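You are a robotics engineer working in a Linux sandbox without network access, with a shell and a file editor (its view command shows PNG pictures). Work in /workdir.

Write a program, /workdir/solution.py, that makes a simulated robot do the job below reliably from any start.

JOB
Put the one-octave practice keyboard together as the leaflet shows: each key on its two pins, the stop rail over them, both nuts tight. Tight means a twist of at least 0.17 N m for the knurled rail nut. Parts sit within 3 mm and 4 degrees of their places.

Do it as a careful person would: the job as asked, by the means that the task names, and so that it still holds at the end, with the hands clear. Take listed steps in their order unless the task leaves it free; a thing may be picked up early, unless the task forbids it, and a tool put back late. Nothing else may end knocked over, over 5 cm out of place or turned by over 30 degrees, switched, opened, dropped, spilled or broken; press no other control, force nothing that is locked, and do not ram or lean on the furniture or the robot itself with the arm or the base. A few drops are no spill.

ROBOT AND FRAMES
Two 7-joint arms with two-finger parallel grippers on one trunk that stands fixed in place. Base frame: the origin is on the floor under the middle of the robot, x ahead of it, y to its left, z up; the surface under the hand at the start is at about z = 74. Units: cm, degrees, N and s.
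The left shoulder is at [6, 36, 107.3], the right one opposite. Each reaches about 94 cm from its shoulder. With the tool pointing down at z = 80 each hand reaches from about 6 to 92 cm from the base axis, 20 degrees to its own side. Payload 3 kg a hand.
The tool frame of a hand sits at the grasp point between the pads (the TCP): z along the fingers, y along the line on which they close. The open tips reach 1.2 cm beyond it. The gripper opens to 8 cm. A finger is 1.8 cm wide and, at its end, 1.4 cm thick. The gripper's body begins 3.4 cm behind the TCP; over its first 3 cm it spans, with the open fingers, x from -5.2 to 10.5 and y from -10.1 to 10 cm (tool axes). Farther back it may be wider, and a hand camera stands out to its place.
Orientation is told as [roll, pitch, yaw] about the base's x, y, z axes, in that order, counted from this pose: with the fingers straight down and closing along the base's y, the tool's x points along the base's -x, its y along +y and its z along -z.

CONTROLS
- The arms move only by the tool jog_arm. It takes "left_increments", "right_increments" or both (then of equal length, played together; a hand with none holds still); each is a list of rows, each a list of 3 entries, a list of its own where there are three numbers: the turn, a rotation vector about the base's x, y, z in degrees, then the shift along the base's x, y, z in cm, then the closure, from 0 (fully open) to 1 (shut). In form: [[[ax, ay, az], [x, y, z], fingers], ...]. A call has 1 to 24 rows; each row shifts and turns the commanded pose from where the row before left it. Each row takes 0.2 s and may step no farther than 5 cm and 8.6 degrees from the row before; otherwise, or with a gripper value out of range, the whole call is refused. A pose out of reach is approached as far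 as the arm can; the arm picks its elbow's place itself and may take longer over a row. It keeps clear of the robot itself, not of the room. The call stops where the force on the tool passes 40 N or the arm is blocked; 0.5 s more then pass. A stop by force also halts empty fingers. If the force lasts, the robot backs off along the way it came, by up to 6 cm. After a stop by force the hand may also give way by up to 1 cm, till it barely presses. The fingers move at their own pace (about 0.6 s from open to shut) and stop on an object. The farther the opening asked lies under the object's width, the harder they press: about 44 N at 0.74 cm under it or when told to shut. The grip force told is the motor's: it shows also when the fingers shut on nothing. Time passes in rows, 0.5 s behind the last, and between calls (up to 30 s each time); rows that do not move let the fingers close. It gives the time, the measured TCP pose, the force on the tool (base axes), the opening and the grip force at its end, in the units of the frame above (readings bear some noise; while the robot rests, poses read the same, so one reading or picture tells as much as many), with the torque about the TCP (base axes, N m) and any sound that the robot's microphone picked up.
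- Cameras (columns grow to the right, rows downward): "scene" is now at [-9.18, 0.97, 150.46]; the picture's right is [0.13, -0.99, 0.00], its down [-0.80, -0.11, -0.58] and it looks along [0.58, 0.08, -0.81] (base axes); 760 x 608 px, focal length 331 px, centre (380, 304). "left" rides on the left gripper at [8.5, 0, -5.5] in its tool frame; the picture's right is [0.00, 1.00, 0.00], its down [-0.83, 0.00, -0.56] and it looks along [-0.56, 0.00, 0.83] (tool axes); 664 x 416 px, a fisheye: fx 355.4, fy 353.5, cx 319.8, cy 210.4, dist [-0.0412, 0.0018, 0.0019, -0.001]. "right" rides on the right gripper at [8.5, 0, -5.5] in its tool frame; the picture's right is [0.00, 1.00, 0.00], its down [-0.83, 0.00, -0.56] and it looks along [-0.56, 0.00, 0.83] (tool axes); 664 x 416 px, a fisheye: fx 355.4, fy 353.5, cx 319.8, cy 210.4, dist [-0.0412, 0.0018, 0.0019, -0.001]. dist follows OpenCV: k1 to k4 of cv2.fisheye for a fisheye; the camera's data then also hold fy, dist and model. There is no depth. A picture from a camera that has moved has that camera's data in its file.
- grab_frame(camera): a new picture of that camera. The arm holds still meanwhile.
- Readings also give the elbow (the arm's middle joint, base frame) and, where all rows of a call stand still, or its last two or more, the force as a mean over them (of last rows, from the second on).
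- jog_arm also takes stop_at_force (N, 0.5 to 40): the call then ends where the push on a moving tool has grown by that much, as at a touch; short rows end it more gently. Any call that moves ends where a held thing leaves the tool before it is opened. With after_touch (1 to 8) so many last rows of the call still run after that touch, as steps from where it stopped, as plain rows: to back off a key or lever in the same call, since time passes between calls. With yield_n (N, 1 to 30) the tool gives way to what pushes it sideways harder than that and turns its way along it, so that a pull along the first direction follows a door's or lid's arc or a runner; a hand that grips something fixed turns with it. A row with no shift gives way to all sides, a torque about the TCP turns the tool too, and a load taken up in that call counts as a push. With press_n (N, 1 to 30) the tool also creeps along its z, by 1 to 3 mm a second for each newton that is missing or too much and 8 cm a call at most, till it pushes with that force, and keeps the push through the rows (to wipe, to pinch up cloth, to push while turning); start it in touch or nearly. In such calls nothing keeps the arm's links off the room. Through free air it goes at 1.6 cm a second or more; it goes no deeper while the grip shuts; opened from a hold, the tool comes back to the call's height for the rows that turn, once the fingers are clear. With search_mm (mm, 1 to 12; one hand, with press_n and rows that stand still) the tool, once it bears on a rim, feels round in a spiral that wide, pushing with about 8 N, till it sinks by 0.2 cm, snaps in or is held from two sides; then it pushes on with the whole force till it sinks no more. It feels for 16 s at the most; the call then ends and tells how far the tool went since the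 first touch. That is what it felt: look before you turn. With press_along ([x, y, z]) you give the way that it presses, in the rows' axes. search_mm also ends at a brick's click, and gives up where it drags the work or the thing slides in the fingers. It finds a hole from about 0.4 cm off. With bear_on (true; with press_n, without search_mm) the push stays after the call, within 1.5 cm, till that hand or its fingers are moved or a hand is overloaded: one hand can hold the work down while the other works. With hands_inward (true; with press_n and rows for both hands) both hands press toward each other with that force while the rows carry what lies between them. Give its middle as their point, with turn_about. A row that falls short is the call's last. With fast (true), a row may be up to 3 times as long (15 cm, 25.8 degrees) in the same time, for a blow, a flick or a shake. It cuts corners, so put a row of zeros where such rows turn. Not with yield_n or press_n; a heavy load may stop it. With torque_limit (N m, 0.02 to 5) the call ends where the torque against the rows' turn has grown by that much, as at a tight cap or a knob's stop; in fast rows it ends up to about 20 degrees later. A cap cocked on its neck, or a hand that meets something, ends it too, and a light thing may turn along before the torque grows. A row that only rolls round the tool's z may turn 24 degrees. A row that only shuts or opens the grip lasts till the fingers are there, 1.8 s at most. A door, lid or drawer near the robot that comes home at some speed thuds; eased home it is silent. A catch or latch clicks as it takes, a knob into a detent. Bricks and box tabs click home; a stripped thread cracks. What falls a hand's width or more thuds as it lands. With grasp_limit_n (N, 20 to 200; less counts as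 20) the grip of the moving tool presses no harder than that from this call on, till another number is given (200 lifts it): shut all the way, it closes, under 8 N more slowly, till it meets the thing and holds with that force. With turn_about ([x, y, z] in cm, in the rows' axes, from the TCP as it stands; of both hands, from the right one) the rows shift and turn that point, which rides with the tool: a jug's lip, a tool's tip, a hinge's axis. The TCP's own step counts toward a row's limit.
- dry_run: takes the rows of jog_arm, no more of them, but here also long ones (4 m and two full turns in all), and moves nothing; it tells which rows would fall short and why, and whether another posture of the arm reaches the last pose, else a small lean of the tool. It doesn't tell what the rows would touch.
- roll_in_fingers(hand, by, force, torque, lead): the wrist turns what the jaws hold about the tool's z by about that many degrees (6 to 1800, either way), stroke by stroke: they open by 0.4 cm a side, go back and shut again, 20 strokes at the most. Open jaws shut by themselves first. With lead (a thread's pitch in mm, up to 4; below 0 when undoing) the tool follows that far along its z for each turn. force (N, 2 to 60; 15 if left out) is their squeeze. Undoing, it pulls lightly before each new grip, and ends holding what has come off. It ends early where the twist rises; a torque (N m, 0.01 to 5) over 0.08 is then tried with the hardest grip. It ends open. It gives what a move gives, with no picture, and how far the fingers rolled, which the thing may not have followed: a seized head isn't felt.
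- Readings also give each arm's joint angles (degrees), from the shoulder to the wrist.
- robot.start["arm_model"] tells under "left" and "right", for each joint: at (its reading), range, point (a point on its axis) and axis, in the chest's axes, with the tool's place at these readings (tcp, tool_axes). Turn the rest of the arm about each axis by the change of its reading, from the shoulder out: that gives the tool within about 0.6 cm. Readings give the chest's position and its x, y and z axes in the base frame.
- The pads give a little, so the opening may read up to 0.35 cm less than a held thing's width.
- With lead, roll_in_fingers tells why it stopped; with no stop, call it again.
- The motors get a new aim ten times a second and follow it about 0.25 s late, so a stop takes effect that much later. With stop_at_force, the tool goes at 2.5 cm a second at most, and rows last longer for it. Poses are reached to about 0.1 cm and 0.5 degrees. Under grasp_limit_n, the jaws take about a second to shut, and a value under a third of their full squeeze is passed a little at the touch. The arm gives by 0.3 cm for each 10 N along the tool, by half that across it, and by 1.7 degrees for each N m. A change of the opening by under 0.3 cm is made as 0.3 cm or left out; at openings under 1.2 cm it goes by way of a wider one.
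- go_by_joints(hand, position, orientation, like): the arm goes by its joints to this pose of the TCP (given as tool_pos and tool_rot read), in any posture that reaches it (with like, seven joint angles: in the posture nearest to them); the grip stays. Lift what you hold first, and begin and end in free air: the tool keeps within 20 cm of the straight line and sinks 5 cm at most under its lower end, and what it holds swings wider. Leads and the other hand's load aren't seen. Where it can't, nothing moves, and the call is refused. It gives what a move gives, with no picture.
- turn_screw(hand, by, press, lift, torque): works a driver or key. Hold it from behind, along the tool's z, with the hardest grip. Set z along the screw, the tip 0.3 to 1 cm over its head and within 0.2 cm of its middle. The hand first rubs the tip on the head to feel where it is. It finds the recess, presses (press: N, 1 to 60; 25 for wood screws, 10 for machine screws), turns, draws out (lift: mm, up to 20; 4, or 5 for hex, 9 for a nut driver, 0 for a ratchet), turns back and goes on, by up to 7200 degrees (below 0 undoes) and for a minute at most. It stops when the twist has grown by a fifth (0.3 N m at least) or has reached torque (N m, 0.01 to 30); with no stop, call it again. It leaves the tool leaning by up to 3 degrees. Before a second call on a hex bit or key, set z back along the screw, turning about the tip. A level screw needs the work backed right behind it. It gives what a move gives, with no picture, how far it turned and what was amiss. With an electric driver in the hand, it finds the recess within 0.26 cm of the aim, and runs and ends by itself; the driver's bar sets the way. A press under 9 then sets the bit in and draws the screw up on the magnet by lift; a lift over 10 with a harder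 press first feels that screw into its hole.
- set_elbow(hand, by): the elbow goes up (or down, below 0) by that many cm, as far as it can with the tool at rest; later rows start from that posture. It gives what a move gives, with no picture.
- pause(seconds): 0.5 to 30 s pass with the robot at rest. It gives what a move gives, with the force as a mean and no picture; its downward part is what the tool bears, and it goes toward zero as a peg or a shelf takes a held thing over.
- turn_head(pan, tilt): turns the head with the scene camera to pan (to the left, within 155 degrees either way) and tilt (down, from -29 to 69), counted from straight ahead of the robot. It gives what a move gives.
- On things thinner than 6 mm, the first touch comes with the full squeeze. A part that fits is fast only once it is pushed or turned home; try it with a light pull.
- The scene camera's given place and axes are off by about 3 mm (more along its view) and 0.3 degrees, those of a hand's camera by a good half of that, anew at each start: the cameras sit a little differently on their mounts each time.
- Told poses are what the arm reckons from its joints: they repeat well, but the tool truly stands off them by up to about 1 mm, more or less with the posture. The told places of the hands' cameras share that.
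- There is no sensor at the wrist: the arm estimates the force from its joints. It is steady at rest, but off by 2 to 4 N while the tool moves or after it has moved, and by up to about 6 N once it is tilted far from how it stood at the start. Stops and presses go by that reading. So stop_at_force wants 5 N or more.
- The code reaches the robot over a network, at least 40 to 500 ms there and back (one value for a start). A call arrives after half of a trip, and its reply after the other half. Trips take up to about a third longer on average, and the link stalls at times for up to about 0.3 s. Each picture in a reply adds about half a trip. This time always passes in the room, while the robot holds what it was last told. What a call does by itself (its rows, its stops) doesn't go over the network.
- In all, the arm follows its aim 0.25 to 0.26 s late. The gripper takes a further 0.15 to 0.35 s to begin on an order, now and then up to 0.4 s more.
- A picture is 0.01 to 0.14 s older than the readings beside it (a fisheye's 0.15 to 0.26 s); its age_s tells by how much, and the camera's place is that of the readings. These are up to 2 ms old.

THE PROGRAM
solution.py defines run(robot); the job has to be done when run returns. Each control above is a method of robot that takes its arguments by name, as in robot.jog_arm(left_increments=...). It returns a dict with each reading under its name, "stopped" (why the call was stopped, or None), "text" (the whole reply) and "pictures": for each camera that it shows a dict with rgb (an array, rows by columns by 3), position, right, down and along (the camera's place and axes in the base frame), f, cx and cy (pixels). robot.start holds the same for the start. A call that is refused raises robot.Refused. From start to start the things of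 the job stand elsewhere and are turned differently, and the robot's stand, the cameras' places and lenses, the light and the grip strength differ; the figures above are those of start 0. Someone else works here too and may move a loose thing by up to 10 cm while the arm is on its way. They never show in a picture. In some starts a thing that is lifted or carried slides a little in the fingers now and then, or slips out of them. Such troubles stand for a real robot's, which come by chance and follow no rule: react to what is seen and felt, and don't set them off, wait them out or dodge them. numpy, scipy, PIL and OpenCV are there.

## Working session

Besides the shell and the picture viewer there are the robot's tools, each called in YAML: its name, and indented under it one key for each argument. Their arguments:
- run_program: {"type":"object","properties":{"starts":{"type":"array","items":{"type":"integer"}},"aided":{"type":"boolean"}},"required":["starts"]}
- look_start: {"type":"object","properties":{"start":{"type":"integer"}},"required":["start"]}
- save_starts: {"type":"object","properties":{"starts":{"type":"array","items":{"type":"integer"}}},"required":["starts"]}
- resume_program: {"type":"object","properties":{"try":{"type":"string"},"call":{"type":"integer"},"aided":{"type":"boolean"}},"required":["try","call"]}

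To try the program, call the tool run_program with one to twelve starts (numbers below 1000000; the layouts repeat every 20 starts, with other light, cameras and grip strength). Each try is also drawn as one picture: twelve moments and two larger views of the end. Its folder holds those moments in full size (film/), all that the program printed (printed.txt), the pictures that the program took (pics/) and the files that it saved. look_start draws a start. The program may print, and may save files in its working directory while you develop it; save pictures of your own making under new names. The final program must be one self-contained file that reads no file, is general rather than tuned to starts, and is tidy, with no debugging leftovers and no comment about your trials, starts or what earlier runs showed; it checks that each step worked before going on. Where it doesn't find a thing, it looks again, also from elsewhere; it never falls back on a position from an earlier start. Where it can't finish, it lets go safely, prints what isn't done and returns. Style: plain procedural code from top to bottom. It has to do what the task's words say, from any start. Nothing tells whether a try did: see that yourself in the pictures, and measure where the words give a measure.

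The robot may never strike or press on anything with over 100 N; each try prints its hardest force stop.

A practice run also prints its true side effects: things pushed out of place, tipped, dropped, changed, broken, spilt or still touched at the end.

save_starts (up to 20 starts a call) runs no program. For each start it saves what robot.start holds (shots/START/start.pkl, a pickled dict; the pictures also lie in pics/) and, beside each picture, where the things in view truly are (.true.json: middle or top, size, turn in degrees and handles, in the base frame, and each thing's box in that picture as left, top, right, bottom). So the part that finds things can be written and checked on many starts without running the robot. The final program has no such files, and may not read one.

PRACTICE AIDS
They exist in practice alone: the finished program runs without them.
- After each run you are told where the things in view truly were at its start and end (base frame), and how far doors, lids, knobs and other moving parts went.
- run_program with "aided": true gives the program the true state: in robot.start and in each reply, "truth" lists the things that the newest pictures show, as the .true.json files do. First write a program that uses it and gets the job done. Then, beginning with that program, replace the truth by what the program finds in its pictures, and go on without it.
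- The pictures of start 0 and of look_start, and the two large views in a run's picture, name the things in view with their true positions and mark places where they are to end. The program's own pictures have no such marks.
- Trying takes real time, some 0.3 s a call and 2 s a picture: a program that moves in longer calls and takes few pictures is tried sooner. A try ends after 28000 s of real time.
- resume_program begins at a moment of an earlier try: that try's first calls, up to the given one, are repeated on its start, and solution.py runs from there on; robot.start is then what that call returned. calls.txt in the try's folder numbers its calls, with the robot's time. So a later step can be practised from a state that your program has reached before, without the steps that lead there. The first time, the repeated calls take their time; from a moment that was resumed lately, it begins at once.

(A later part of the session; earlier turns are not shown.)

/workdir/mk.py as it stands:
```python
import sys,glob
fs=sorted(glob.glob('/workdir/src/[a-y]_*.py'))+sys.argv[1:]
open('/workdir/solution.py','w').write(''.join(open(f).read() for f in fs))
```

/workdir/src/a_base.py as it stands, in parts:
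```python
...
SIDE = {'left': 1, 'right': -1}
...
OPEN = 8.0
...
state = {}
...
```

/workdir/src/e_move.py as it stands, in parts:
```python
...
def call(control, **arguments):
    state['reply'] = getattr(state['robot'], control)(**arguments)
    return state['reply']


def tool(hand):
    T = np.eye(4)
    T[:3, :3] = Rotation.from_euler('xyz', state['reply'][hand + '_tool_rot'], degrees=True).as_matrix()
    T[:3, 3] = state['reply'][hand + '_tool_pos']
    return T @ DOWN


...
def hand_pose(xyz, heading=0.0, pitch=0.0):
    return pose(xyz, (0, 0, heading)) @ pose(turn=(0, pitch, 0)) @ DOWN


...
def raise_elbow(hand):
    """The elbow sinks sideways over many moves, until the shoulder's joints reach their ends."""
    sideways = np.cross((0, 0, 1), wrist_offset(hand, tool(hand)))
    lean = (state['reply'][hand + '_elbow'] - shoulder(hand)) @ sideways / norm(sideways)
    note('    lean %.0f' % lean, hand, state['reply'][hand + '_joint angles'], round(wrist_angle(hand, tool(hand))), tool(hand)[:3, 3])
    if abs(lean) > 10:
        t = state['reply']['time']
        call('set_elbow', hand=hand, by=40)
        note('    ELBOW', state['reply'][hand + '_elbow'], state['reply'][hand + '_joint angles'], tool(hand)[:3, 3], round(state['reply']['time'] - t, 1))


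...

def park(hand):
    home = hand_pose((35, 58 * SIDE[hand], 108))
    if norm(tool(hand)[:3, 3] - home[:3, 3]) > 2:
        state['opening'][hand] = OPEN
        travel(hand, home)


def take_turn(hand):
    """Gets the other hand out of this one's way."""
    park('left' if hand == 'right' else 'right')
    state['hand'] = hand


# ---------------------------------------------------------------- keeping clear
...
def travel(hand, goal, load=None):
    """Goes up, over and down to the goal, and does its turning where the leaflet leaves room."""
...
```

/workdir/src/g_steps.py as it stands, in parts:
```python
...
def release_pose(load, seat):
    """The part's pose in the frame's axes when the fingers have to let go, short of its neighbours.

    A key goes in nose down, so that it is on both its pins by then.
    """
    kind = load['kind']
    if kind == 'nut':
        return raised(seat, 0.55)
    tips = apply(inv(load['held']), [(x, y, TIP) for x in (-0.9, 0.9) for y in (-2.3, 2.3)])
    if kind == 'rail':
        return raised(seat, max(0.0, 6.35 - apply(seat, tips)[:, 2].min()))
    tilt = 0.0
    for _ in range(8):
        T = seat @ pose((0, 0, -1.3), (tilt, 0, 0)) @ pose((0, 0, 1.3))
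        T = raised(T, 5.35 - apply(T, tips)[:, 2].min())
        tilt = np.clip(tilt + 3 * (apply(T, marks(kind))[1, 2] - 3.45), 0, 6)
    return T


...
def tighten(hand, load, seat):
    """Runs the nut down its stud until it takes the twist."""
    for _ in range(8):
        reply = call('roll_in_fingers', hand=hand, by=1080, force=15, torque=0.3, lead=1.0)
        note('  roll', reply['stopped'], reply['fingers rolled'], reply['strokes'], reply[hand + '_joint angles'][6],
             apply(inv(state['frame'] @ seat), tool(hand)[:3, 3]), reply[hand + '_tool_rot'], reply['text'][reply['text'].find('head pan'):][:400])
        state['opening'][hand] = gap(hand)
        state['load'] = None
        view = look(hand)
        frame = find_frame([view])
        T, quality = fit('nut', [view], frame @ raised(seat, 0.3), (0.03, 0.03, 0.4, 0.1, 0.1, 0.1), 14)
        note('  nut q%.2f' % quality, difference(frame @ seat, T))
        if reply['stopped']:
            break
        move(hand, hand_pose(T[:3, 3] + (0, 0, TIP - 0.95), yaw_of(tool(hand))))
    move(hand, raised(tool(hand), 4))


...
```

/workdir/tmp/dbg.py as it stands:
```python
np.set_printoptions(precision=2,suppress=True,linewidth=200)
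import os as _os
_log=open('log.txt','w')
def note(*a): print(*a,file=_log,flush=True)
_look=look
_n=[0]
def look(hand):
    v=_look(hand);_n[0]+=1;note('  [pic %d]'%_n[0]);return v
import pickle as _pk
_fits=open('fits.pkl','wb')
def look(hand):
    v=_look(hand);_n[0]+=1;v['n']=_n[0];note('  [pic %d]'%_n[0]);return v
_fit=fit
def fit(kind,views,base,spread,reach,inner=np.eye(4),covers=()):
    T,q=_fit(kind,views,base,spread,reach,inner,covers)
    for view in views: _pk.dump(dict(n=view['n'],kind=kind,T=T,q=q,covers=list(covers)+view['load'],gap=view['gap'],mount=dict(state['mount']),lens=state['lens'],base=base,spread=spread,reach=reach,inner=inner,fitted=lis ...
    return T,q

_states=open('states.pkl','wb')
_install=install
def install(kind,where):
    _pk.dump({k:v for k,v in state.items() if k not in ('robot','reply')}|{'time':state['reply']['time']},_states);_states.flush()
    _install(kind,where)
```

```bash
cd /workdir; R=$(ls -d runs/* | tail -1); grep -v -E "^   line" $R/log.txt | cut -c1-620 | awk '/\[pic/{printf "%s",$0;next}{print}' | head -150
```

```text
    lean 26 left [141.5, -74.2, -95.3, 114.2, -77.3, 78.8, -11.3] -54 [55.86  5.92 88.83]
    ELBOW [27.8, 36.18, 131.58] [162.7, -31.2, -130.0, 118.6, -33.4, 45.5, -31.8] [55.84  5.92 88.85] 2.0
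  [pic 1]    lean 5 left [135.9, -11.6, -115.8, 108.3, 0.5, 94.8, 22.3] 16 [ 50.69  20.02 107.94]
  [pic 2]    lean 3 left [119.8, -8.1, -125.2, 108.4, -8.5, 95.1, -2.7] -8 [ 52.88  43.94 108.14]
  [pic 3]    lean 7 left [138.4, -34.1, -132.6, 75.3, -23.5, 97.1, 4.7] -8 [ 68.68  45.96 109.35]
  [pic 4]    lean 10 left [151.9, -36.8, -119.7, 79.3, -24.8, 93.5, 31.2] 15 [ 66.93  18.93 109.71]
    lean -29 right [38.5, -72.2, -56.4, 144.1, -52.1, 93.5, 9.2] -37 [ 35.06 -58.04 107.92]
    ELBOW [-5.82, -35.0, 137.71] [-17.3, -34.7, -18.3, 149.0, -10.9, 65.0, -27.7] [ 35.1  -58.07 107.93] 2.2
  [pic 5]    lean -1 right [4.1, 5.2, 12.5, 108.5, 7.0, 95.2, 15.7] 16 [ 50.65 -20.11 108.05]
  [pic 6]    lean 0 right [-8.2, 5.2, 0.4, 107.8, -4.0, 95.1, -7.1] -8 [ 53.05 -43.91 108.22]
  [pic 7]    lean 0 right [-8.5, 26.2, 0.2, 76.4, -2.3, 93.2, -8.1] -8 [ 68.67 -46.03 109.39]
  [pic 8]survey ['nut', 'nut'] True True
  frame q0.56 [-0.03  0.04 -0.01  0.    0.    0.96]
  frame wide q0.99 [-0.23  0.42 -0.05  0.01 -0.01  3.08]
nut -1 right {'spin': 60, 'depth': 0.95, 'opening': 3.6} False 676.5
    lean -1 right [7.8, 23.9, 8.3, 79.9, 0.5, 89.7, 15.7] 14 [ 67.01 -19.12 109.71]
  [pic 9]  close nut q1.00 [-0.05  0.06 -0.   -0.    0.   -0.  ]
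  grip {'spin': 60, 'depth': 0.95, 'opening': 3.6}
    lean -4 right [4.8, 44.3, 14.5, 88.1, -13.6, 49.3, -35.9] -44 [ 73.73 -15.8   84.71]
  [pic 10]  close nut q1.00 [-0.02 -0.   -0.01 -0.    0.   -0.  ]
  at [ 0.02  0.03 -0.03  0.1   0.    0.2 ]
  gap 2.61
  [pic 11]  held q0.96 [ 0.04  0.04 -0.02  0.09 -0.05 -0.  ]
    lean -4 right [4.9, 43.9, 14.5, 88.5, -13.3, 49.1, -36.1] -44 [ 73.66 -15.63  85.01]
  [pic 12]  held q1.00 [-0.    0.    0.    0.02 -0.02  0.  ]
  frame q0.97 [ 0.05 -0.08 -0.01 -0.   -0.    0.1 ]
  [pic 13]  held q1.00 [-0.   -0.   -0.    0.02 -0.02  0.  ]
  frame q1.00 [-0.01 -0.    0.02 -0.01  0.    0.  ]
STOP stopped in row 7 (right hand): the force on the tool changed by as much as was asked; the commanded pose now lies on the row's line, as far along as the tool got
  [pic 14]  held q1.00 [ 0.   -0.    0.   -0.   -0.02 -0.  ]
  in False [0.05 0.01 0.05] [0.9, 0.6, 0.8]
  roll None 1070.0 7 115.6 [ 0.1  -0.    1.09] [0.1, 0.4, -76.3] head pan, tilt: [0.6, 50.9]
fingers rolled: 1070.0
strokes: 7
  [pic 15]  frame q0.57 [-0.08  0.07  0.02  0.02  0.01 -0.41]
  nut q1.00 [-0.03  0.02  0.3  -0.01  0.   -0.  ]
  roll None 900.0 6 115.5 [-0.04 -0.03  0.66] [0.6, 0.0, -76.4] head pan, tilt: [0.6, 50.9]
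fingers rolled: 900.0
strokes: 6
  [pic 16]  frame q0.57 [0.05 0.04 0.03 0.01 0.01 0.03]
  nut q0.88 [-0.07  0.03  0.04 -0.01  0.01 -0.  ]
  roll the twist at the wrist rose to the torque asked for 209.0 5 -53.6 [-0.08  0.02  0.29] [0.0, 0.1, 111.4] head pan, tilt: [0.6, 50.9]
fingers rolled: 209.0
strokes: 5
stopped: the twist at the wrist rose to the torque asked for
  [pic 17]  frame q0.62 [ 0.02 -0.08  0.03 -0.01  0.01  0.29]
  nut q0.88 [ 0.01  0.    0.04 -0.    0.   -0.  ]
nut 1 left {'spin': 150, 'pitch': 30, 'depth': 0.75, 'opening': 3.6, 'cost': 10.1} True 883.0
    lean -6 right [24.4, 42.3, 24.5, 91.9, -21.4, 50.5, -54.4] -67 [55.14 12.86 86.38]
    lean -14 left [103.5, 40.9, -145.1, 148.4, 23.5, 68.8, -57.8] -37 [ 34.98  58.01 108.04]
    ELBOW [3.51, 23.02, 137.1] [115.8, 36.6, -155.6, 149.0, 15.4, 66.0, -50.8] [ 34.96  58.05 108.02] 1.3
SHORT [(array([82.84, -0.87, 85.  ]), 150, -185, np.float64(2.6)), (array([82.84, -0.87, 84.79]), 150, -185, np.float64(2.6))] time: 926.9
left_tool_pos: [81.69, 0.66, 85.66]
left_tool_rot: [0.0, 29.1, 155.1]
left_wrist_force: [0.1, 0.7, -0.7]
left_torque: [-0.04, -0.06, 0.12]
left_finger_gap: 8.0
left_gripper_force: 0.0
left_joint angles: [163.9, -96.3, -91.9, 67.7, -109.8, 60.4, -148.7]
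left_elbow: [38.41, 36.81, 103.58]
left hand out of reach, approached as far as the arm can: row 5 (row 5: joint 1, 2 at its end (1 is at the shoulder); short by 2.0 cm and 5.0 degrees)
right_tool_pos: [34.97, -57.96, 107.98]
right_tool_rot: [-0.2, 0.1, 0.2]
right_wrist_force: [0.4, -0.4, 0.0]
right_torque: [-0.02, 0.01, -0.01]
right_finger_gap: 8.0
right_gripper_force: 0.1
right_joint angles: [-29.3, -33.8, -7.1, 149.7, -4.7, 63.9, -33.4]
right_elbow: [-3.9, -31.6, 138.09]
left joints allow a turn about the tool's z of: [60.0, -260.0]
chest position: [-0.02, 0.02, 107.31]
chest axes: [[1.0, 0.0001, 0.0], [-0.0001, 1.0, -0.0001], [0.0, 0.0001, 1.0]]
head pan, tilt: [0.6, 50.9]
TROUBLE the left arm fell short 926.9
    lean 14 left [163.9, -96.3, -91.9, 67.7, -109.8, 60.4, -148.7] -180 [81.69  0.66 85.66]
    ELBOW [38.41, 36.81, 103.58] [163.9, -96.3, -91.9, 67.6, -109.8, 60.3, -148.7] [81.7   0.61 85.69] 1.1
  [pic 18]    lean 24 left [126.9, -70.5, -76.2, 104.5, -40.5, 113.5, 62.7] 16 [ 50.58  19.97 108.12]
    ELBOW [18.51, 38.59, 137.3] [130.8, -13.6, -109.9, 108.5, -1.0, 94.9, 23.7] [ 50.57  19.96 108.08] 2.7
  [pic 19]    lean 4 left [112.4, -10.2, -116.7, 108.2, -10.6, 95.5, -0.8] -8 [ 52.93  43.99 108.15]
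  [pic 20]    lean 8 left [134.5, -36.6, -126.1, 75.4, -27.0, 97.8, 6.9] -8 [ 68.68  45.93 109.3 ]
  [pic 21]    lean 9 left [153.2, -36.2, -121.6, 78.7, -23.6, 93.8, 30.3] 14 [ 66.97  18.98 109.75]
    lean -2 right [-29.2, -33.8, -7.1, 149.7, -4.7, 63.9, -33.3] -37 [ 34.97 -57.93 107.96]
  [pic 22]    lean -1 right [-8.0, 5.6, 24.7, 108.5, 6.5, 95.0, 16.1] 16 [ 50.73 -20.12 108.09]
  [pic 23]    lean -1 right [-19.5, 5.3, 11.9, 107.8, -4.8, 95.1, -6.5] -8 [ 53.02 -44.09 108.19]
  [pic 24]    lean -2 right [-20.0, 27.0, 15.5, 76.1, -8.4, 93.6, -4.4] -8 [ 68.75 -46.07 109.45]
  [pic 25]survey ['nut'] True True
  frame q0.67 [0.01 0.04 0.   0.01 0.01 0.85]
  frame wide q0.97 [-0.24  0.43 -0.03  0.02 -0.    3.12]
nut 1 left {'spin': 150, 'pitch': 30, 'depth': 0.75, 'opening': 3.6, 'cost': 10.1} True 961.9
    lean -3 right [-2.8, 25.3, 22.1, 79.6, -4.6, 90.3, 19.1] 14 [ 66.97 -19.08 109.67]
    lean -13 left [104.2, 40.7, -145.8, 148.5, 23.3, 68.7, -57.3] -37 [ 34.95  57.95 108.07]
    ELBOW [2.49, 23.89, 137.41] [119.5, 35.8, -158.9, 149.1, 13.5, 65.6, -48.7] [ 34.97  57.99 108.07] 1.5
SHORT [(array([82.84, -0.88, 85.  ]), 150, -185, np.float64(2.6)), (array([82.84, -0.88, 84.79]), 150, -185, np.float64(2.6))] time: 1005.7
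left_tool_pos: [81.69, 0.66, 85.41]
left_tool_rot: [0.1, 29.3, 154.9]
left_wrist_force: [-1.2, 1.2, -1.6]
left_torque: [-0.2, -0.1, 0.22]
left_finger_gap: 8.0
left_gripper_force: 0.1
left_joint angles: [163.7, -98.7, -89.1, 67.9, -112.7, 61.6, -149.5]
left_elbow: [38.31, 36.89, 102.59]
left hand out of reach, approached as far as the arm can: row 5 (row 5: joint 1, 2 at its end (1 is at the shoulder); short by 2.0 cm and 5.0 degrees)
right_tool_pos: [35.02, -57.89, 108.03]
right_tool_rot: [-0.2, -0.4, 0.2]
right_wrist_force: [0.3, 0.0, -1.3]
right_torque: [0.04, 0.16, 0.04]
right_finger_gap: 8.0
right_gripper_force: 0.0
right_joint angles: [-29.2, -34.1, -7.1, 149.9, -4.4, 63.6, -33.4]
right_elbow: [-4.01, -31.59, 138.1]
left joints allow a turn about the tool's z of: [60.0, -260.0]
chest position: [-0.02, 0.01, 107.31]
chest axes: [[1.0, 0.0001, 0.0], [-0.0001, 1.0, 0.0], [0.0, 0.0, 1.0]]
head pan, tilt: [0.6, 50.9]
TROUBLE the left arm fell short 1005.7
    lean 14 left [163.7, -98.7, -89.1, 67.9, -112.7, 61.6, -149.5] -180 [81.69  0.66 85.41]
    ELBOW [38.31, 36.89, 102.59] [163.7, -98.8, -89.1, 67.9, -112.7, 61.6, -149.5] [81.69  0.64 85.42] 1.1
  [pic 26]    lean 24 left [126.4, -69.7, -76.4, 105.0, -40.1, 112.6, 62.4] 16 [ 50.57  19.96 108.08]
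    ELBOW [18.09, 37.71, 137.6] [133.5, -11.6, -113.4, 108.8, 0.6, 94.6, 22.2] [ 50.56  19.95 108.06] 2.7
  [pic 27]    lean 4 left [116.9, -9.1, -121.9, 108.0, -9.5, 95.5, -1.8] -8 [ 52.97  44.06 108.22]
  [pic 28]    lean 8 left [136.6, -35.2, -129.5, 75.3, -25.3, 97.4, 5.8] -8 [ 68.74  45.9  109.41]
  [pic 29]    lean 10 left [152.6, -36.5, -120.9, 79.0, -23.7, 93.6, 30.9] 15 [ 66.87  18.89 109.63]
    lean -2 right [-29.2, -34.1, -7.1, 149.9, -4.4, 63.6, -33.3] -37 [ 35.06 -57.85 107.99]
  [pic 30]    lean -1 right [-9.6, 5.6, 26.7, 108.7, 6.2, 94.8, 16.8] 16 [ 50.61 -20.01 107.99]
  [pic 31]    lean -1 right [-21.2, 5.2, 13.6, 108.0, -4.5, 94.9, -6.5] -8 [ 52.98 -44.02 108.2 ]
  [pic 32]    lean -2 right [-19.9, 27.3, 15.5, 75.7, -8.4, 94.0, -4.4] -8 [ 68.77 -46.07 109.42]
  [pic 33]survey ['nut'] True True
  frame q0.62 [-0.01  0.02 -0.01  0.01  0.    0.93]
  frame wide q0.95 [-0.21  0.39 -0.06  0.02 -0.    3.05]
nut 1 left {'spin': 150, 'pitch': 30, 'depth': 0.75, 'opening': 3.6, 'cost': 10.1} True 1039.7
    lean -3 right [-2.5, 25.4, 22.1, 79.4, -5.1, 90.3, 19.1] 14 [ 67.02 -19.02 109.74]
    lean -13 left [103.3, 40.8, -145.1, 148.5, 24.0, 68.7, -58.1] -37 [ 35.02  58.04 107.94]
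    ELBOW [3.48, 22.99, 137.19] [115.8, 36.6, -155.7, 149.1, 15.9, 65.8, -51.0] [ 34.98  58.06 107.93] 1.4
SHORT [(array([82.84, -0.86, 85.  ]), 150, -185, np.float64(2.6)), (array([82.84, -0.86, 84.79]), 150, -185, np.float64(2.6))] time: 1083.3
left_tool_pos: [81.74, 0.62, 85.61]
left_tool_rot: [0.2, 29.3, 154.6]
left_wrist_force: [0.1, 0.0, -0.3]
left_torque: [-0.19, 0.06, 0.3]
left_finger_gap: 8.0
left_gripper_force: 0.0
left_joint angles: [163.8, -98.6, -89.1, 67.8, -112.5, 61.5, -149.9]
left_elbow: [38.31, 36.8, 102.72]
left hand out of reach, approached as far as the arm can: row 5 (row 5: joint 1, 2 at its end (1 is at the shoulder); short by 1.9 cm and 5.0 degrees)
right_tool_pos: [35.07, -58.04, 108.05]
right_tool_rot: [0.2, -0.3, 0.1]
right_wrist_force: [0.8, 1.4, -0.8]
right_torque: [-0.23, 0.1, 0.05]
right_finger_gap: 8.0
right_gripper_force: 0.0
right_joint angles: [-29.5, -33.7, -7.2, 149.5, -4.1, 63.9, -33.7]
```

```bash
cd /workdir && python - <<'EOF'
s=open('src/e_move.py').read()
a=s.index("def park(");b=s.index("def take_turn(")
s=s[:a]+'''def park(hand):
    """Takes the hand out to its own side, and turns the shoulder back if it has wound itself up."""
    place = (46, 58 * SIDE[hand], 104)
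    if norm(tool(hand)[:3, 3] - place) > 2:
        state['opening'][hand] = OPEN
        travel(hand, hand_pose(place))
    if abs(state['reply'][hand + '_joint angles'][0]) > 80:
        call('go_by_joints', hand=hand, position=list(place), orientation=[0, 0, 0], like=[-28, -5, 0, 130, 0, 55, -28])
        note('    JOINTS', state['reply'][hand + '_joint angles'], state['reply']['time'])


'''+s[b:]
s=s.replace('''    park('left' if hand == 'right' else 'right')
''','''    park('left' if hand == 'right' else 'right')
    if abs(state['reply'][hand + '_joint angles'][0]) > 100:
        park(hand)
''')
s=s.replace("if abs(lean) > 10:","if abs(lean) > 7:")
open('src/e_move.py','w').write(s)
s=open('src/g_steps.py').read()
s=s.replace("by=1080","by=720").replace("""    for _ in range(8):
        reply = call('roll""","""    for _ in range(10):
        reply = call('roll""").replace("""reply['text'][reply['text'].find('head pan'):][:400])""","""reply[hand + '_torque'], reply['time'], reply['text'][reply['text'].find('strokes:'):][:300].replace('\\n', ' '))""")
open('src/g_steps.py','w').write(s)
EOF
python mk.py tmp/dbg.py; cat > lg.py <<'EOF'
import sys,glob,re
# lg.py prefix... : digest of run logs
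for pat in sys.argv[1:]:
  for d in sorted(glob.glob('/workdir/runs/'+pat+'*')):
    L=open(d+'/log.txt').read().split('\n');print('==',d[14:]);pic=0;out='';seat=[];el=0
    for l in L:
        m=re.match(r'  \[pic (\d+)',l)
        if m: pic=int(m[1]);continue
        nums=lambda l:[float(x) for x in l[l.index('[')+1:l.index(']')].split()]
        if re.match(r'(\w|black|rail|nut) -?\d+ (left|right)',l):
            t=l.split();out+=' |%s%s %s%s'%(t[0][:2],t[1],t[2][0],' STAGE' if t[-2]=='True' else '')
        elif l.startswith('  grip'):
            g=eval(l[7:].replace('np.float64',''))
            if g.get('cost',0)>2.5: out+=' '+','.join('%s%g'%(k[0],v) for k,v in g.items())
        elif l.startswith('TROUBLE'): out+='\n   p%d %s\n'%(pic,l)
        elif l.startswith('SHORT'): out+=' SHORT'
        elif l.startswith('NOT'): out+=' NOTSEATED@%d'%pic
        elif l.startswith('  in False') : out+=' x'
        elif l.startswith('    ELBOW'): el+=1
        elif l.startswith('    JOINTS'): out+=' JOINTS'
        elif l.startswith('survey'): out+=' [survey %d]'%(l.count("'")//2)
        elif l.startswith('  held'):
            q=float(l.split()[1][1:]);n=nums(l)
            if q>.58 and (max(map(abs,n[:3]))>.2 or max(map(abs,n[3:]))>1.6): out+=' SLIDE@%d%s'%(pic,n)
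            elif q<.66 and q>.58: out+=' lowq@%d'%pic
        elif l.startswith('  seat'):
            q=float(l.split()[1][1:]);n=nums(l);seat.append(max(map(abs,n)))
            if q<.6: out+=' seatq%.2f@%d'%(q,pic)
        elif l.startswith('  frame wide'):
            if pic>16: out+=' W%s@%d'%(l.split()[2],pic)
        elif l.startswith('  frame'):
            if float(l.split()[1][1:])<.5 and pic>16: out+=' fq@%d'%pic
        elif l.startswith('  roll'): out+=' r' if l.startswith('  roll None') else ' R(%s)'%l[7:30]
        elif l.startswith('  nut q'): out+='%.2f'%nums(l)[2]
        elif l.startswith('  down False'): out+=' downstop'
    print(out,'\n  seat max',max(seat,default=0),'elbows',el,'pics',pic)
EOF
```

```text
(no output)
```

run_program:
  starts: [0,1,2,3]

```text
start 0: the program ran to its end; ended at 1035 s after 471 calls; force stops 0; side effects: none; picture: runs/021_start0/film.png
truly, at the start (base frame, cm): keyboard frame middle [45.4, 0.9, 78.0], turned -89.0 degrees; yellow-dotted white key middle [44.4, 17.6, 74.9], turned -85.0 degrees; black key middle [55.1, 23.3, 75.4], turned -84.0 degrees; blue-dotted white key middle [45.2, 28.9, 74.9], turned -89.0 degrees; red-dotted white key middle [43.1, 35.7, 74.9], turned -91.0 degrees; black key middle [48.2, 39.9, 75.4], turned -90.0 degrees; green-dotted white key middle [45.2, 54.3, 74.9], turned -152.0 degrees; black key middle [47.1, -13.0, 75.4], turned -90.0 degrees; purple-dotted white key middle [53.8, -47.4, 74.9], turned 93.0 degrees; black key middle [45.9, -22.1, 75.4], turned -86.0 degrees; orange-dotted white key middle [63.3, -30.5, 74.9], turned -171.0 degrees; black key middle [40.4, -31.1, 75.4], turned -83.0 degrees; teal-dotted white key middle [44.9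, -37.7, 74.9], turned -83.0 degrees; key stop rail middle [73.1, 36.8, 74.7], turned -45.0 degrees; knurled rail nut middle [54.5, -26.6, 74.7], turned 169.0 degrees; knurled rail nut middle [54.9, -17.3, 74.7], turned 33.0 degrees
truly, at the end (base frame, cm): keyboard frame middle [45.3, 0.9, 78.0], turned -89.0 degrees; yellow-dotted white key middle [45.7, 3.3, 78.2], turned -89.0 degrees; black key middle [48.4, 0.3, 78.7], turned -89.0 degrees; blue-dotted white key middle [45.8, -3.7, 78.2], turned -89.0 degrees; red-dotted white key middle [45.6, 7.9, 78.2], turned -89.0 degrees; black key middle [48.2, 7.1, 78.7], turned -89.0 degrees; green-dotted white key middle [45.7, 1.0, 78.2], turned -89.0 degrees; black key middle [48.4, -5.2, 78.7], turned -89.0 degrees; purple-dotted white key middle [45.9, -6.1, 78.2], turned -89.0 degrees; black key middle [48.4, -2.4, 78.7], turned -89.0 degrees; orange-dotted white key middle [45.6, 5.6, 78.2], turned -89.0 degrees; black key middle [48.3, 4.4, 78.7], turned -89.0 degrees; teal-dotted white key middle [45.8, -1.4, 78.2], turned -89.0 degrees; key stop rail middle [46.3, 0.9, 80.0], turned -89.0 degrees; knurled rail nut middle [46.1, 10.8, 81.4], turned -169.0 degrees; knurled rail nut middle [46.5, -9.0, 81.4], turned -159.0 degrees
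Trying again: the black is not where it was

start 1: the program ran to its end; ended at 824 s after 514 calls; force stops 0; side effects: none; picture: runs/021_start1/film.png
truly, at the start (base frame, cm): keyboard frame middle [53.7, 3.0, 78.0], turned 87.0 degrees; yellow-dotted white key middle [49.0, 19.4, 74.9], turned -86.0 degrees; black key middle [76.1, 21.1, 75.4], turned 159.0 degrees; blue-dotted white key middle [50.8, 26.5, 74.9], turned -97.0 degrees; red-dotted white key middle [46.9, 33.1, 74.9], turned -95.0 degrees; black key middle [45.0, 40.3, 75.4], turned -92.0 degrees; green-dotted white key middle [53.7, 53.3, 74.9], turned -136.0 degrees; black key middle [44.2, -13.6, 75.4], turned -95.0 degrees; purple-dotted white key middle [65.2, -19.0, 74.9], turned 93.0 degrees; black key middle [50.1, -24.8, 75.4], turned -88.0 degrees; orange-dotted white key middle [50.6, -29.1, 74.9], turned -90.0 degrees; black key middle [44.1, -34.7, 75.4], turned 89.0 degrees; teal-dotted white key middle [44.5, -46.8, 74.9], turned 47.0 degrees; key stop rail middle [68.1, 29.1, 74.7], turned 92.0 degrees; knurled rail nut middle [70.7, -39.9, 74.7], turned -53.0 degrees; knurled rail nut middle [72.8, -2.4, 74.7], turned -80.0 degrees
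truly, at the end (base frame, cm): keyboard frame middle [53.7, 3.0, 78.0], turned 87.0 degrees; yellow-dotted white key middle [53.2, 0.7, 78.2], turned 87.0 degrees; black key middle [50.9, 6.7, 78.7], turned 86.0 degrees; blue-dotted white key middle [53.6, 7.7, 78.2], turned 87.0 degrees; red-dotted white key middle [52.9, -4.0, 78.2], turned 87.0 degrees; black key middle [50.4, -3.0, 78.7], turned 87.0 degrees; green-dotted white key middle [53.3, 3.0, 78.2], turned 87.0 degrees; black key middle [44.2, -13.6, 75.4], turned -95.0 degrees; purple-dotted white key middle [53.7, 10.1, 78.2], turned 87.0 degrees; black key middle [50.8, 3.9, 78.7], turned 86.0 degrees; orange-dotted white key middle [53.0, -1.7, 78.2], turned 87.0 degrees; black key middle [50.5, -0.2, 78.7], turned 86.0 degrees; teal-dotted white key middle [53.4, 5.4, 78.2], turned 87.0 degrees; key stop rail middle [68.1, 29.1, 74.7], turned 92.0 degrees; knurled rail nut middle [70.7, -39.9, 74.7], turned -53.0 degrees; knurled rail nut middle [72.8, -2.4, 74.7], turned -80.0 degrees
Trying again: the B has been moved
Trying again: the black is not where it was
Trying again: no way to take the black
Trying again: no way to take the black
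Not done: black 10
Not done: rail 0
Not done: nut -1
Not done: nut 1

start 2: the program ran to its end; ended at 1085 s after 449 calls; force stops 0; side effects: none; picture: runs/021_start2/film.png
truly, at the start (base frame, cm): keyboard frame middle [52.1, -8.0, 78.0], turned -89.0 degrees; yellow-dotted white key middle [51.3, 7.9, 74.9], turned -90.0 degrees; black key middle [58.1, 13.4, 75.4], turned -94.0 degrees; blue-dotted white key middle [51.5, 19.8, 74.9], turned -92.0 degrees; red-dotted white key middle [51.3, 25.7, 74.9], turned -87.0 degrees; black key middle [52.1, 29.8, 75.4], turned -90.0 degrees; green-dotted white key middle [49.8, 34.8, 74.9], turned -89.0 degrees; black key middle [72.7, -17.9, 75.4], turned 163.0 degrees; purple-dotted white key middle [53.2, -23.9, 74.9], turned -95.0 degrees; black key middle [47.0, -56.2, 75.4], turned 72.0 degrees; orange-dotted white key middle [51.2, -41.6, 74.9], turned -92.0 degrees; black key middle [56.2, -33.6, 75.4], turned -109.0 degrees; teal-dotted white key middle [56.6, -48.0, 74.9], turned -86.0 degrees; key stop rail middle [57.9, 42.2, 74.7], turned 169.0 degrees; knurled rail nut middle [74.6, 8.3, 74.7], turned -22.0 degrees; knurled rail nut middle [72.7, -35.5, 74.7], turned -12.0 degrees
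truly, at the end (base frame, cm): keyboard frame middle [52.0, -8.0, 78.0], turned -89.0 degrees; yellow-dotted white key middle [52.3, -5.6, 78.2], turned -89.0 degrees; black key middle [55.1, -11.4, 78.7], turned -89.0 degrees; blue-dotted white key middle [52.5, -12.7, 78.2], turned -89.0 degrees; red-dotted white key middle [52.2, -1.0, 78.2], turned -89.0 degrees; black key middle [55.0, -8.6, 78.7], turned -89.0 degrees; green-dotted white key middle [52.4, -7.9, 78.2], turned -88.0 degrees; black key middle [55.0, -14.1, 78.7], turned -88.0 degrees; purple-dotted white key middle [52.5, -15.0, 78.2], turned -89.0 degrees; black key middle [54.9, -1.8, 78.7], turned -89.0 degrees; orange-dotted white key middle [52.3, -3.3, 78.2], turned -89.0 degrees; black key middle [55.0, -4.5, 78.7], turned -89.0 degrees; teal-dotted white key middle [52.4, -10.3, 78.2], turned -89.0 degrees; key stop rail middle [52.9, -8.1, 80.0], turned -89.0 degrees; knurled rail nut middle [53.2, -17.9, 81.4], turned -96.0 degrees; knurled rail nut middle [52.8, 1.9, 81.4], turned 15.0 degrees

start 3: the program ran to its end; ended at 990 s after 614 calls; force stops 0; side effects: none; picture: runs/021_start3/film.png
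truly, at the start (base frame, cm): keyboard frame middle [53.3, -5.9, 78.0], turned -89.0 degrees; yellow-dotted white key middle [78.6, 10.8, 74.9], turned -179.0 degrees; black key middle [57.6, 13.4, 75.4], turned -91.0 degrees; blue-dotted white key middle [55.7, 19.0, 74.9], turned -96.0 degrees; red-dotted white key middle [52.3, 25.4, 74.9], turned -89.0 degrees; black key middle [52.9, 34.1, 75.4], turned -92.0 degrees; green-dotted white key middle [52.0, 42.3, 74.9], turned 105.0 degrees; black key middle [59.8, -54.3, 75.4], turned 93.0 degrees; purple-dotted white key middle [64.6, -23.5, 74.9], turned -88.0 degrees; black key middle [66.6, -30.1, 75.4], turned -102.0 degrees; orange-dotted white key middle [58.2, -40.0, 74.9], turned -101.0 degrees; black key middle [57.8, -46.0, 75.4], turned 89.0 degrees; teal-dotted white key middle [54.5, -49.3, 74.9], turned -90.0 degrees; key stop rail middle [72.8, 20.7, 74.7], turned -88.0 degrees; knurled rail nut middle [82.8, -46.4, 74.7], turned 180.0 degrees; knurled rail nut middle [77.6, -9.7, 74.7], turned 90.0 degrees
truly, at the end (base frame, cm): keyboard frame middle [53.2, -5.9, 78.0], turned -88.0 degrees; yellow-dotted white key middle [53.4, -3.6, 78.2], turned -89.0 degrees; black key middle [56.3, -9.2, 78.7], turned -88.0 degrees; blue-dotted white key middle [53.7, -10.6, 78.2], turned -88.0 degrees; red-dotted white key middle [53.4, 1.1, 78.2], turned -89.0 degrees; black key middle [56.1, 0.4, 78.7], turned -88.0 degrees; green-dotted white key middle [53.6, -5.8, 78.2], turned -89.0 degrees; black key middle [56.3, -12.0, 78.7], turned -88.0 degrees; purple-dotted white key middle [53.8, -12.9, 78.2], turned -88.0 degrees; black key middle [56.1, -2.4, 78.7], turned -89.0 degrees; orange-dotted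 white key middle [53.5, -1.2, 78.2], turned -88.0 degrees; black key middle [56.3, -6.5, 78.7], turned -88.0 degrees; teal-dotted white key middle [53.7, -8.2, 78.2], turned -88.0 degrees; key stop rail middle [54.2, -5.9, 80.0], turned -89.0 degrees; knurled rail nut middle [54.0, 4.0, 81.4], turned -130.0 degrees; knurled rail nut middle [77.7, -9.6, 74.7], turned 92.0 degrees
Trying again: the frame is not where it was
Trying again: the nut does not go into its place
Trying again: the nut does not go into its place
Not done: nut -1
Not done: nut 1
```

```bash
cd /workdir; python lg.py 021 022 023 024
```

```text
== 021_start0
 [survey 15] |C0 l |D2 r |E4 l |bl1 l |bl3 r |F5 l x |G7 r |A9 l |B11 r a3.5,s90,r6,d0.95,o2.22,c3 |bl6 l JOINTS |bl8 r |bl10 r
   p99 TROUBLE the black is not where it was 488.9
 [survey 4] fq@107 Wq0.90@107 |bl10 r a4.5,s90,r20,d0.75,o1.77,c10.57 |ra0 l |nu-1 r x r0.44 r0.24 r0.04 R(the twist at the wrist )0.04 |nu1 r x r0.49 r0.28 r0.09 R(the twist at the wrist )0.01 
  seat max 0.26 elbows 8 pics 142
== 021_start1
 [survey 13] [survey 14] Wq0.52@18 |C0 l |D2 r |E4 l |bl1 l lowq@55 |bl3 r x x |F5 l |G7 r |A9 l |B11 r
   p92 TROUBLE the B has been moved 472.8
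 [survey 7] Wq0.85@100 |B11 r a1.8,s90,r6,d0.95,o1.77,c4.58 |bl6 r x x |bl8 l Wq0.91@128 Wq0.91@130 |bl10 r
   p131 TROUBLE the black is not where it was 666.9
 [survey 3] [survey 3] Wq0.87@149
   p149 TROUBLE no way to take the black 735.5
 [survey 3] [survey 3] Wq0.82@167
   p167 TROUBLE no way to take the black 812.8
 
  seat max 0.27 elbows 8 pics 167
== 021_start2
 [survey 15] |C0 l |D2 r |E4 l |bl1 r Wq0.81@44 |bl3 r |F5 l |G7 r SLIDE@66[-0.03, -0.0, -0.01, 0.0, 2.39, 0.04] |A9 l |B11 r |bl6 l x |bl8 l |bl10 r a3.5,s-90,d0.75,o2.22,c6.6 lowq@102 |ra0 l lowq@112 |nu-1 r x x r0.44 r0.24 r0.04 R(the twist at the wrist )0.04 |nu1 l x r0.44 r0.24 r0.04 R(the twist at the wrist )0.02 
  seat max 0.3 elbows 6 pics 136
== 021_start3
 [survey 15] |C0 l |D2 r |E4 l a3.5,s90,r10,d0.75,o2.22,c5.93 |bl1 l lowq@43 x |bl3 r |F5 l |G7 r a1.8,s90,r10,d0.95,o1.77,c5.91 SLIDE@63[0.02, 0.01, -0.22, 0.01, 1.3, -0.14] |A9 l |B11 r |bl6 r |bl8 l |bl10 r a3.5,s-90,d0.95,o2.22,c5 lowq@99 |ra0 l |nu-1 r x r0.43 r0.23 R(the twist at the wrist ) fq@119 Wq0.03@119
   p119 TROUBLE the frame is not where it was 728.1
 [survey 1] [survey 1] Wq0.93@137 |nu-1 r lowq@141 lowq@142 x lowq@144 x lowq@147 lowq@148 x lowq@150 x lowq@153 x lowq@156 lowq@157 x
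   p158 TROUBLE the nut does not go into its place 844.7
 [survey 1] [survey 1] Wq0.91@176 |nu-1 r lowq@180 lowq@181 x lowq@183 lowq@184 x lowq@186 lowq@187 x lowq@189 lowq@190 x lowq@192 x lowq@195 lowq@196 x
   p197 TROUBLE the nut does not go into its place 974.3
 
  seat max 0.27 elbows 11 pics 197
```

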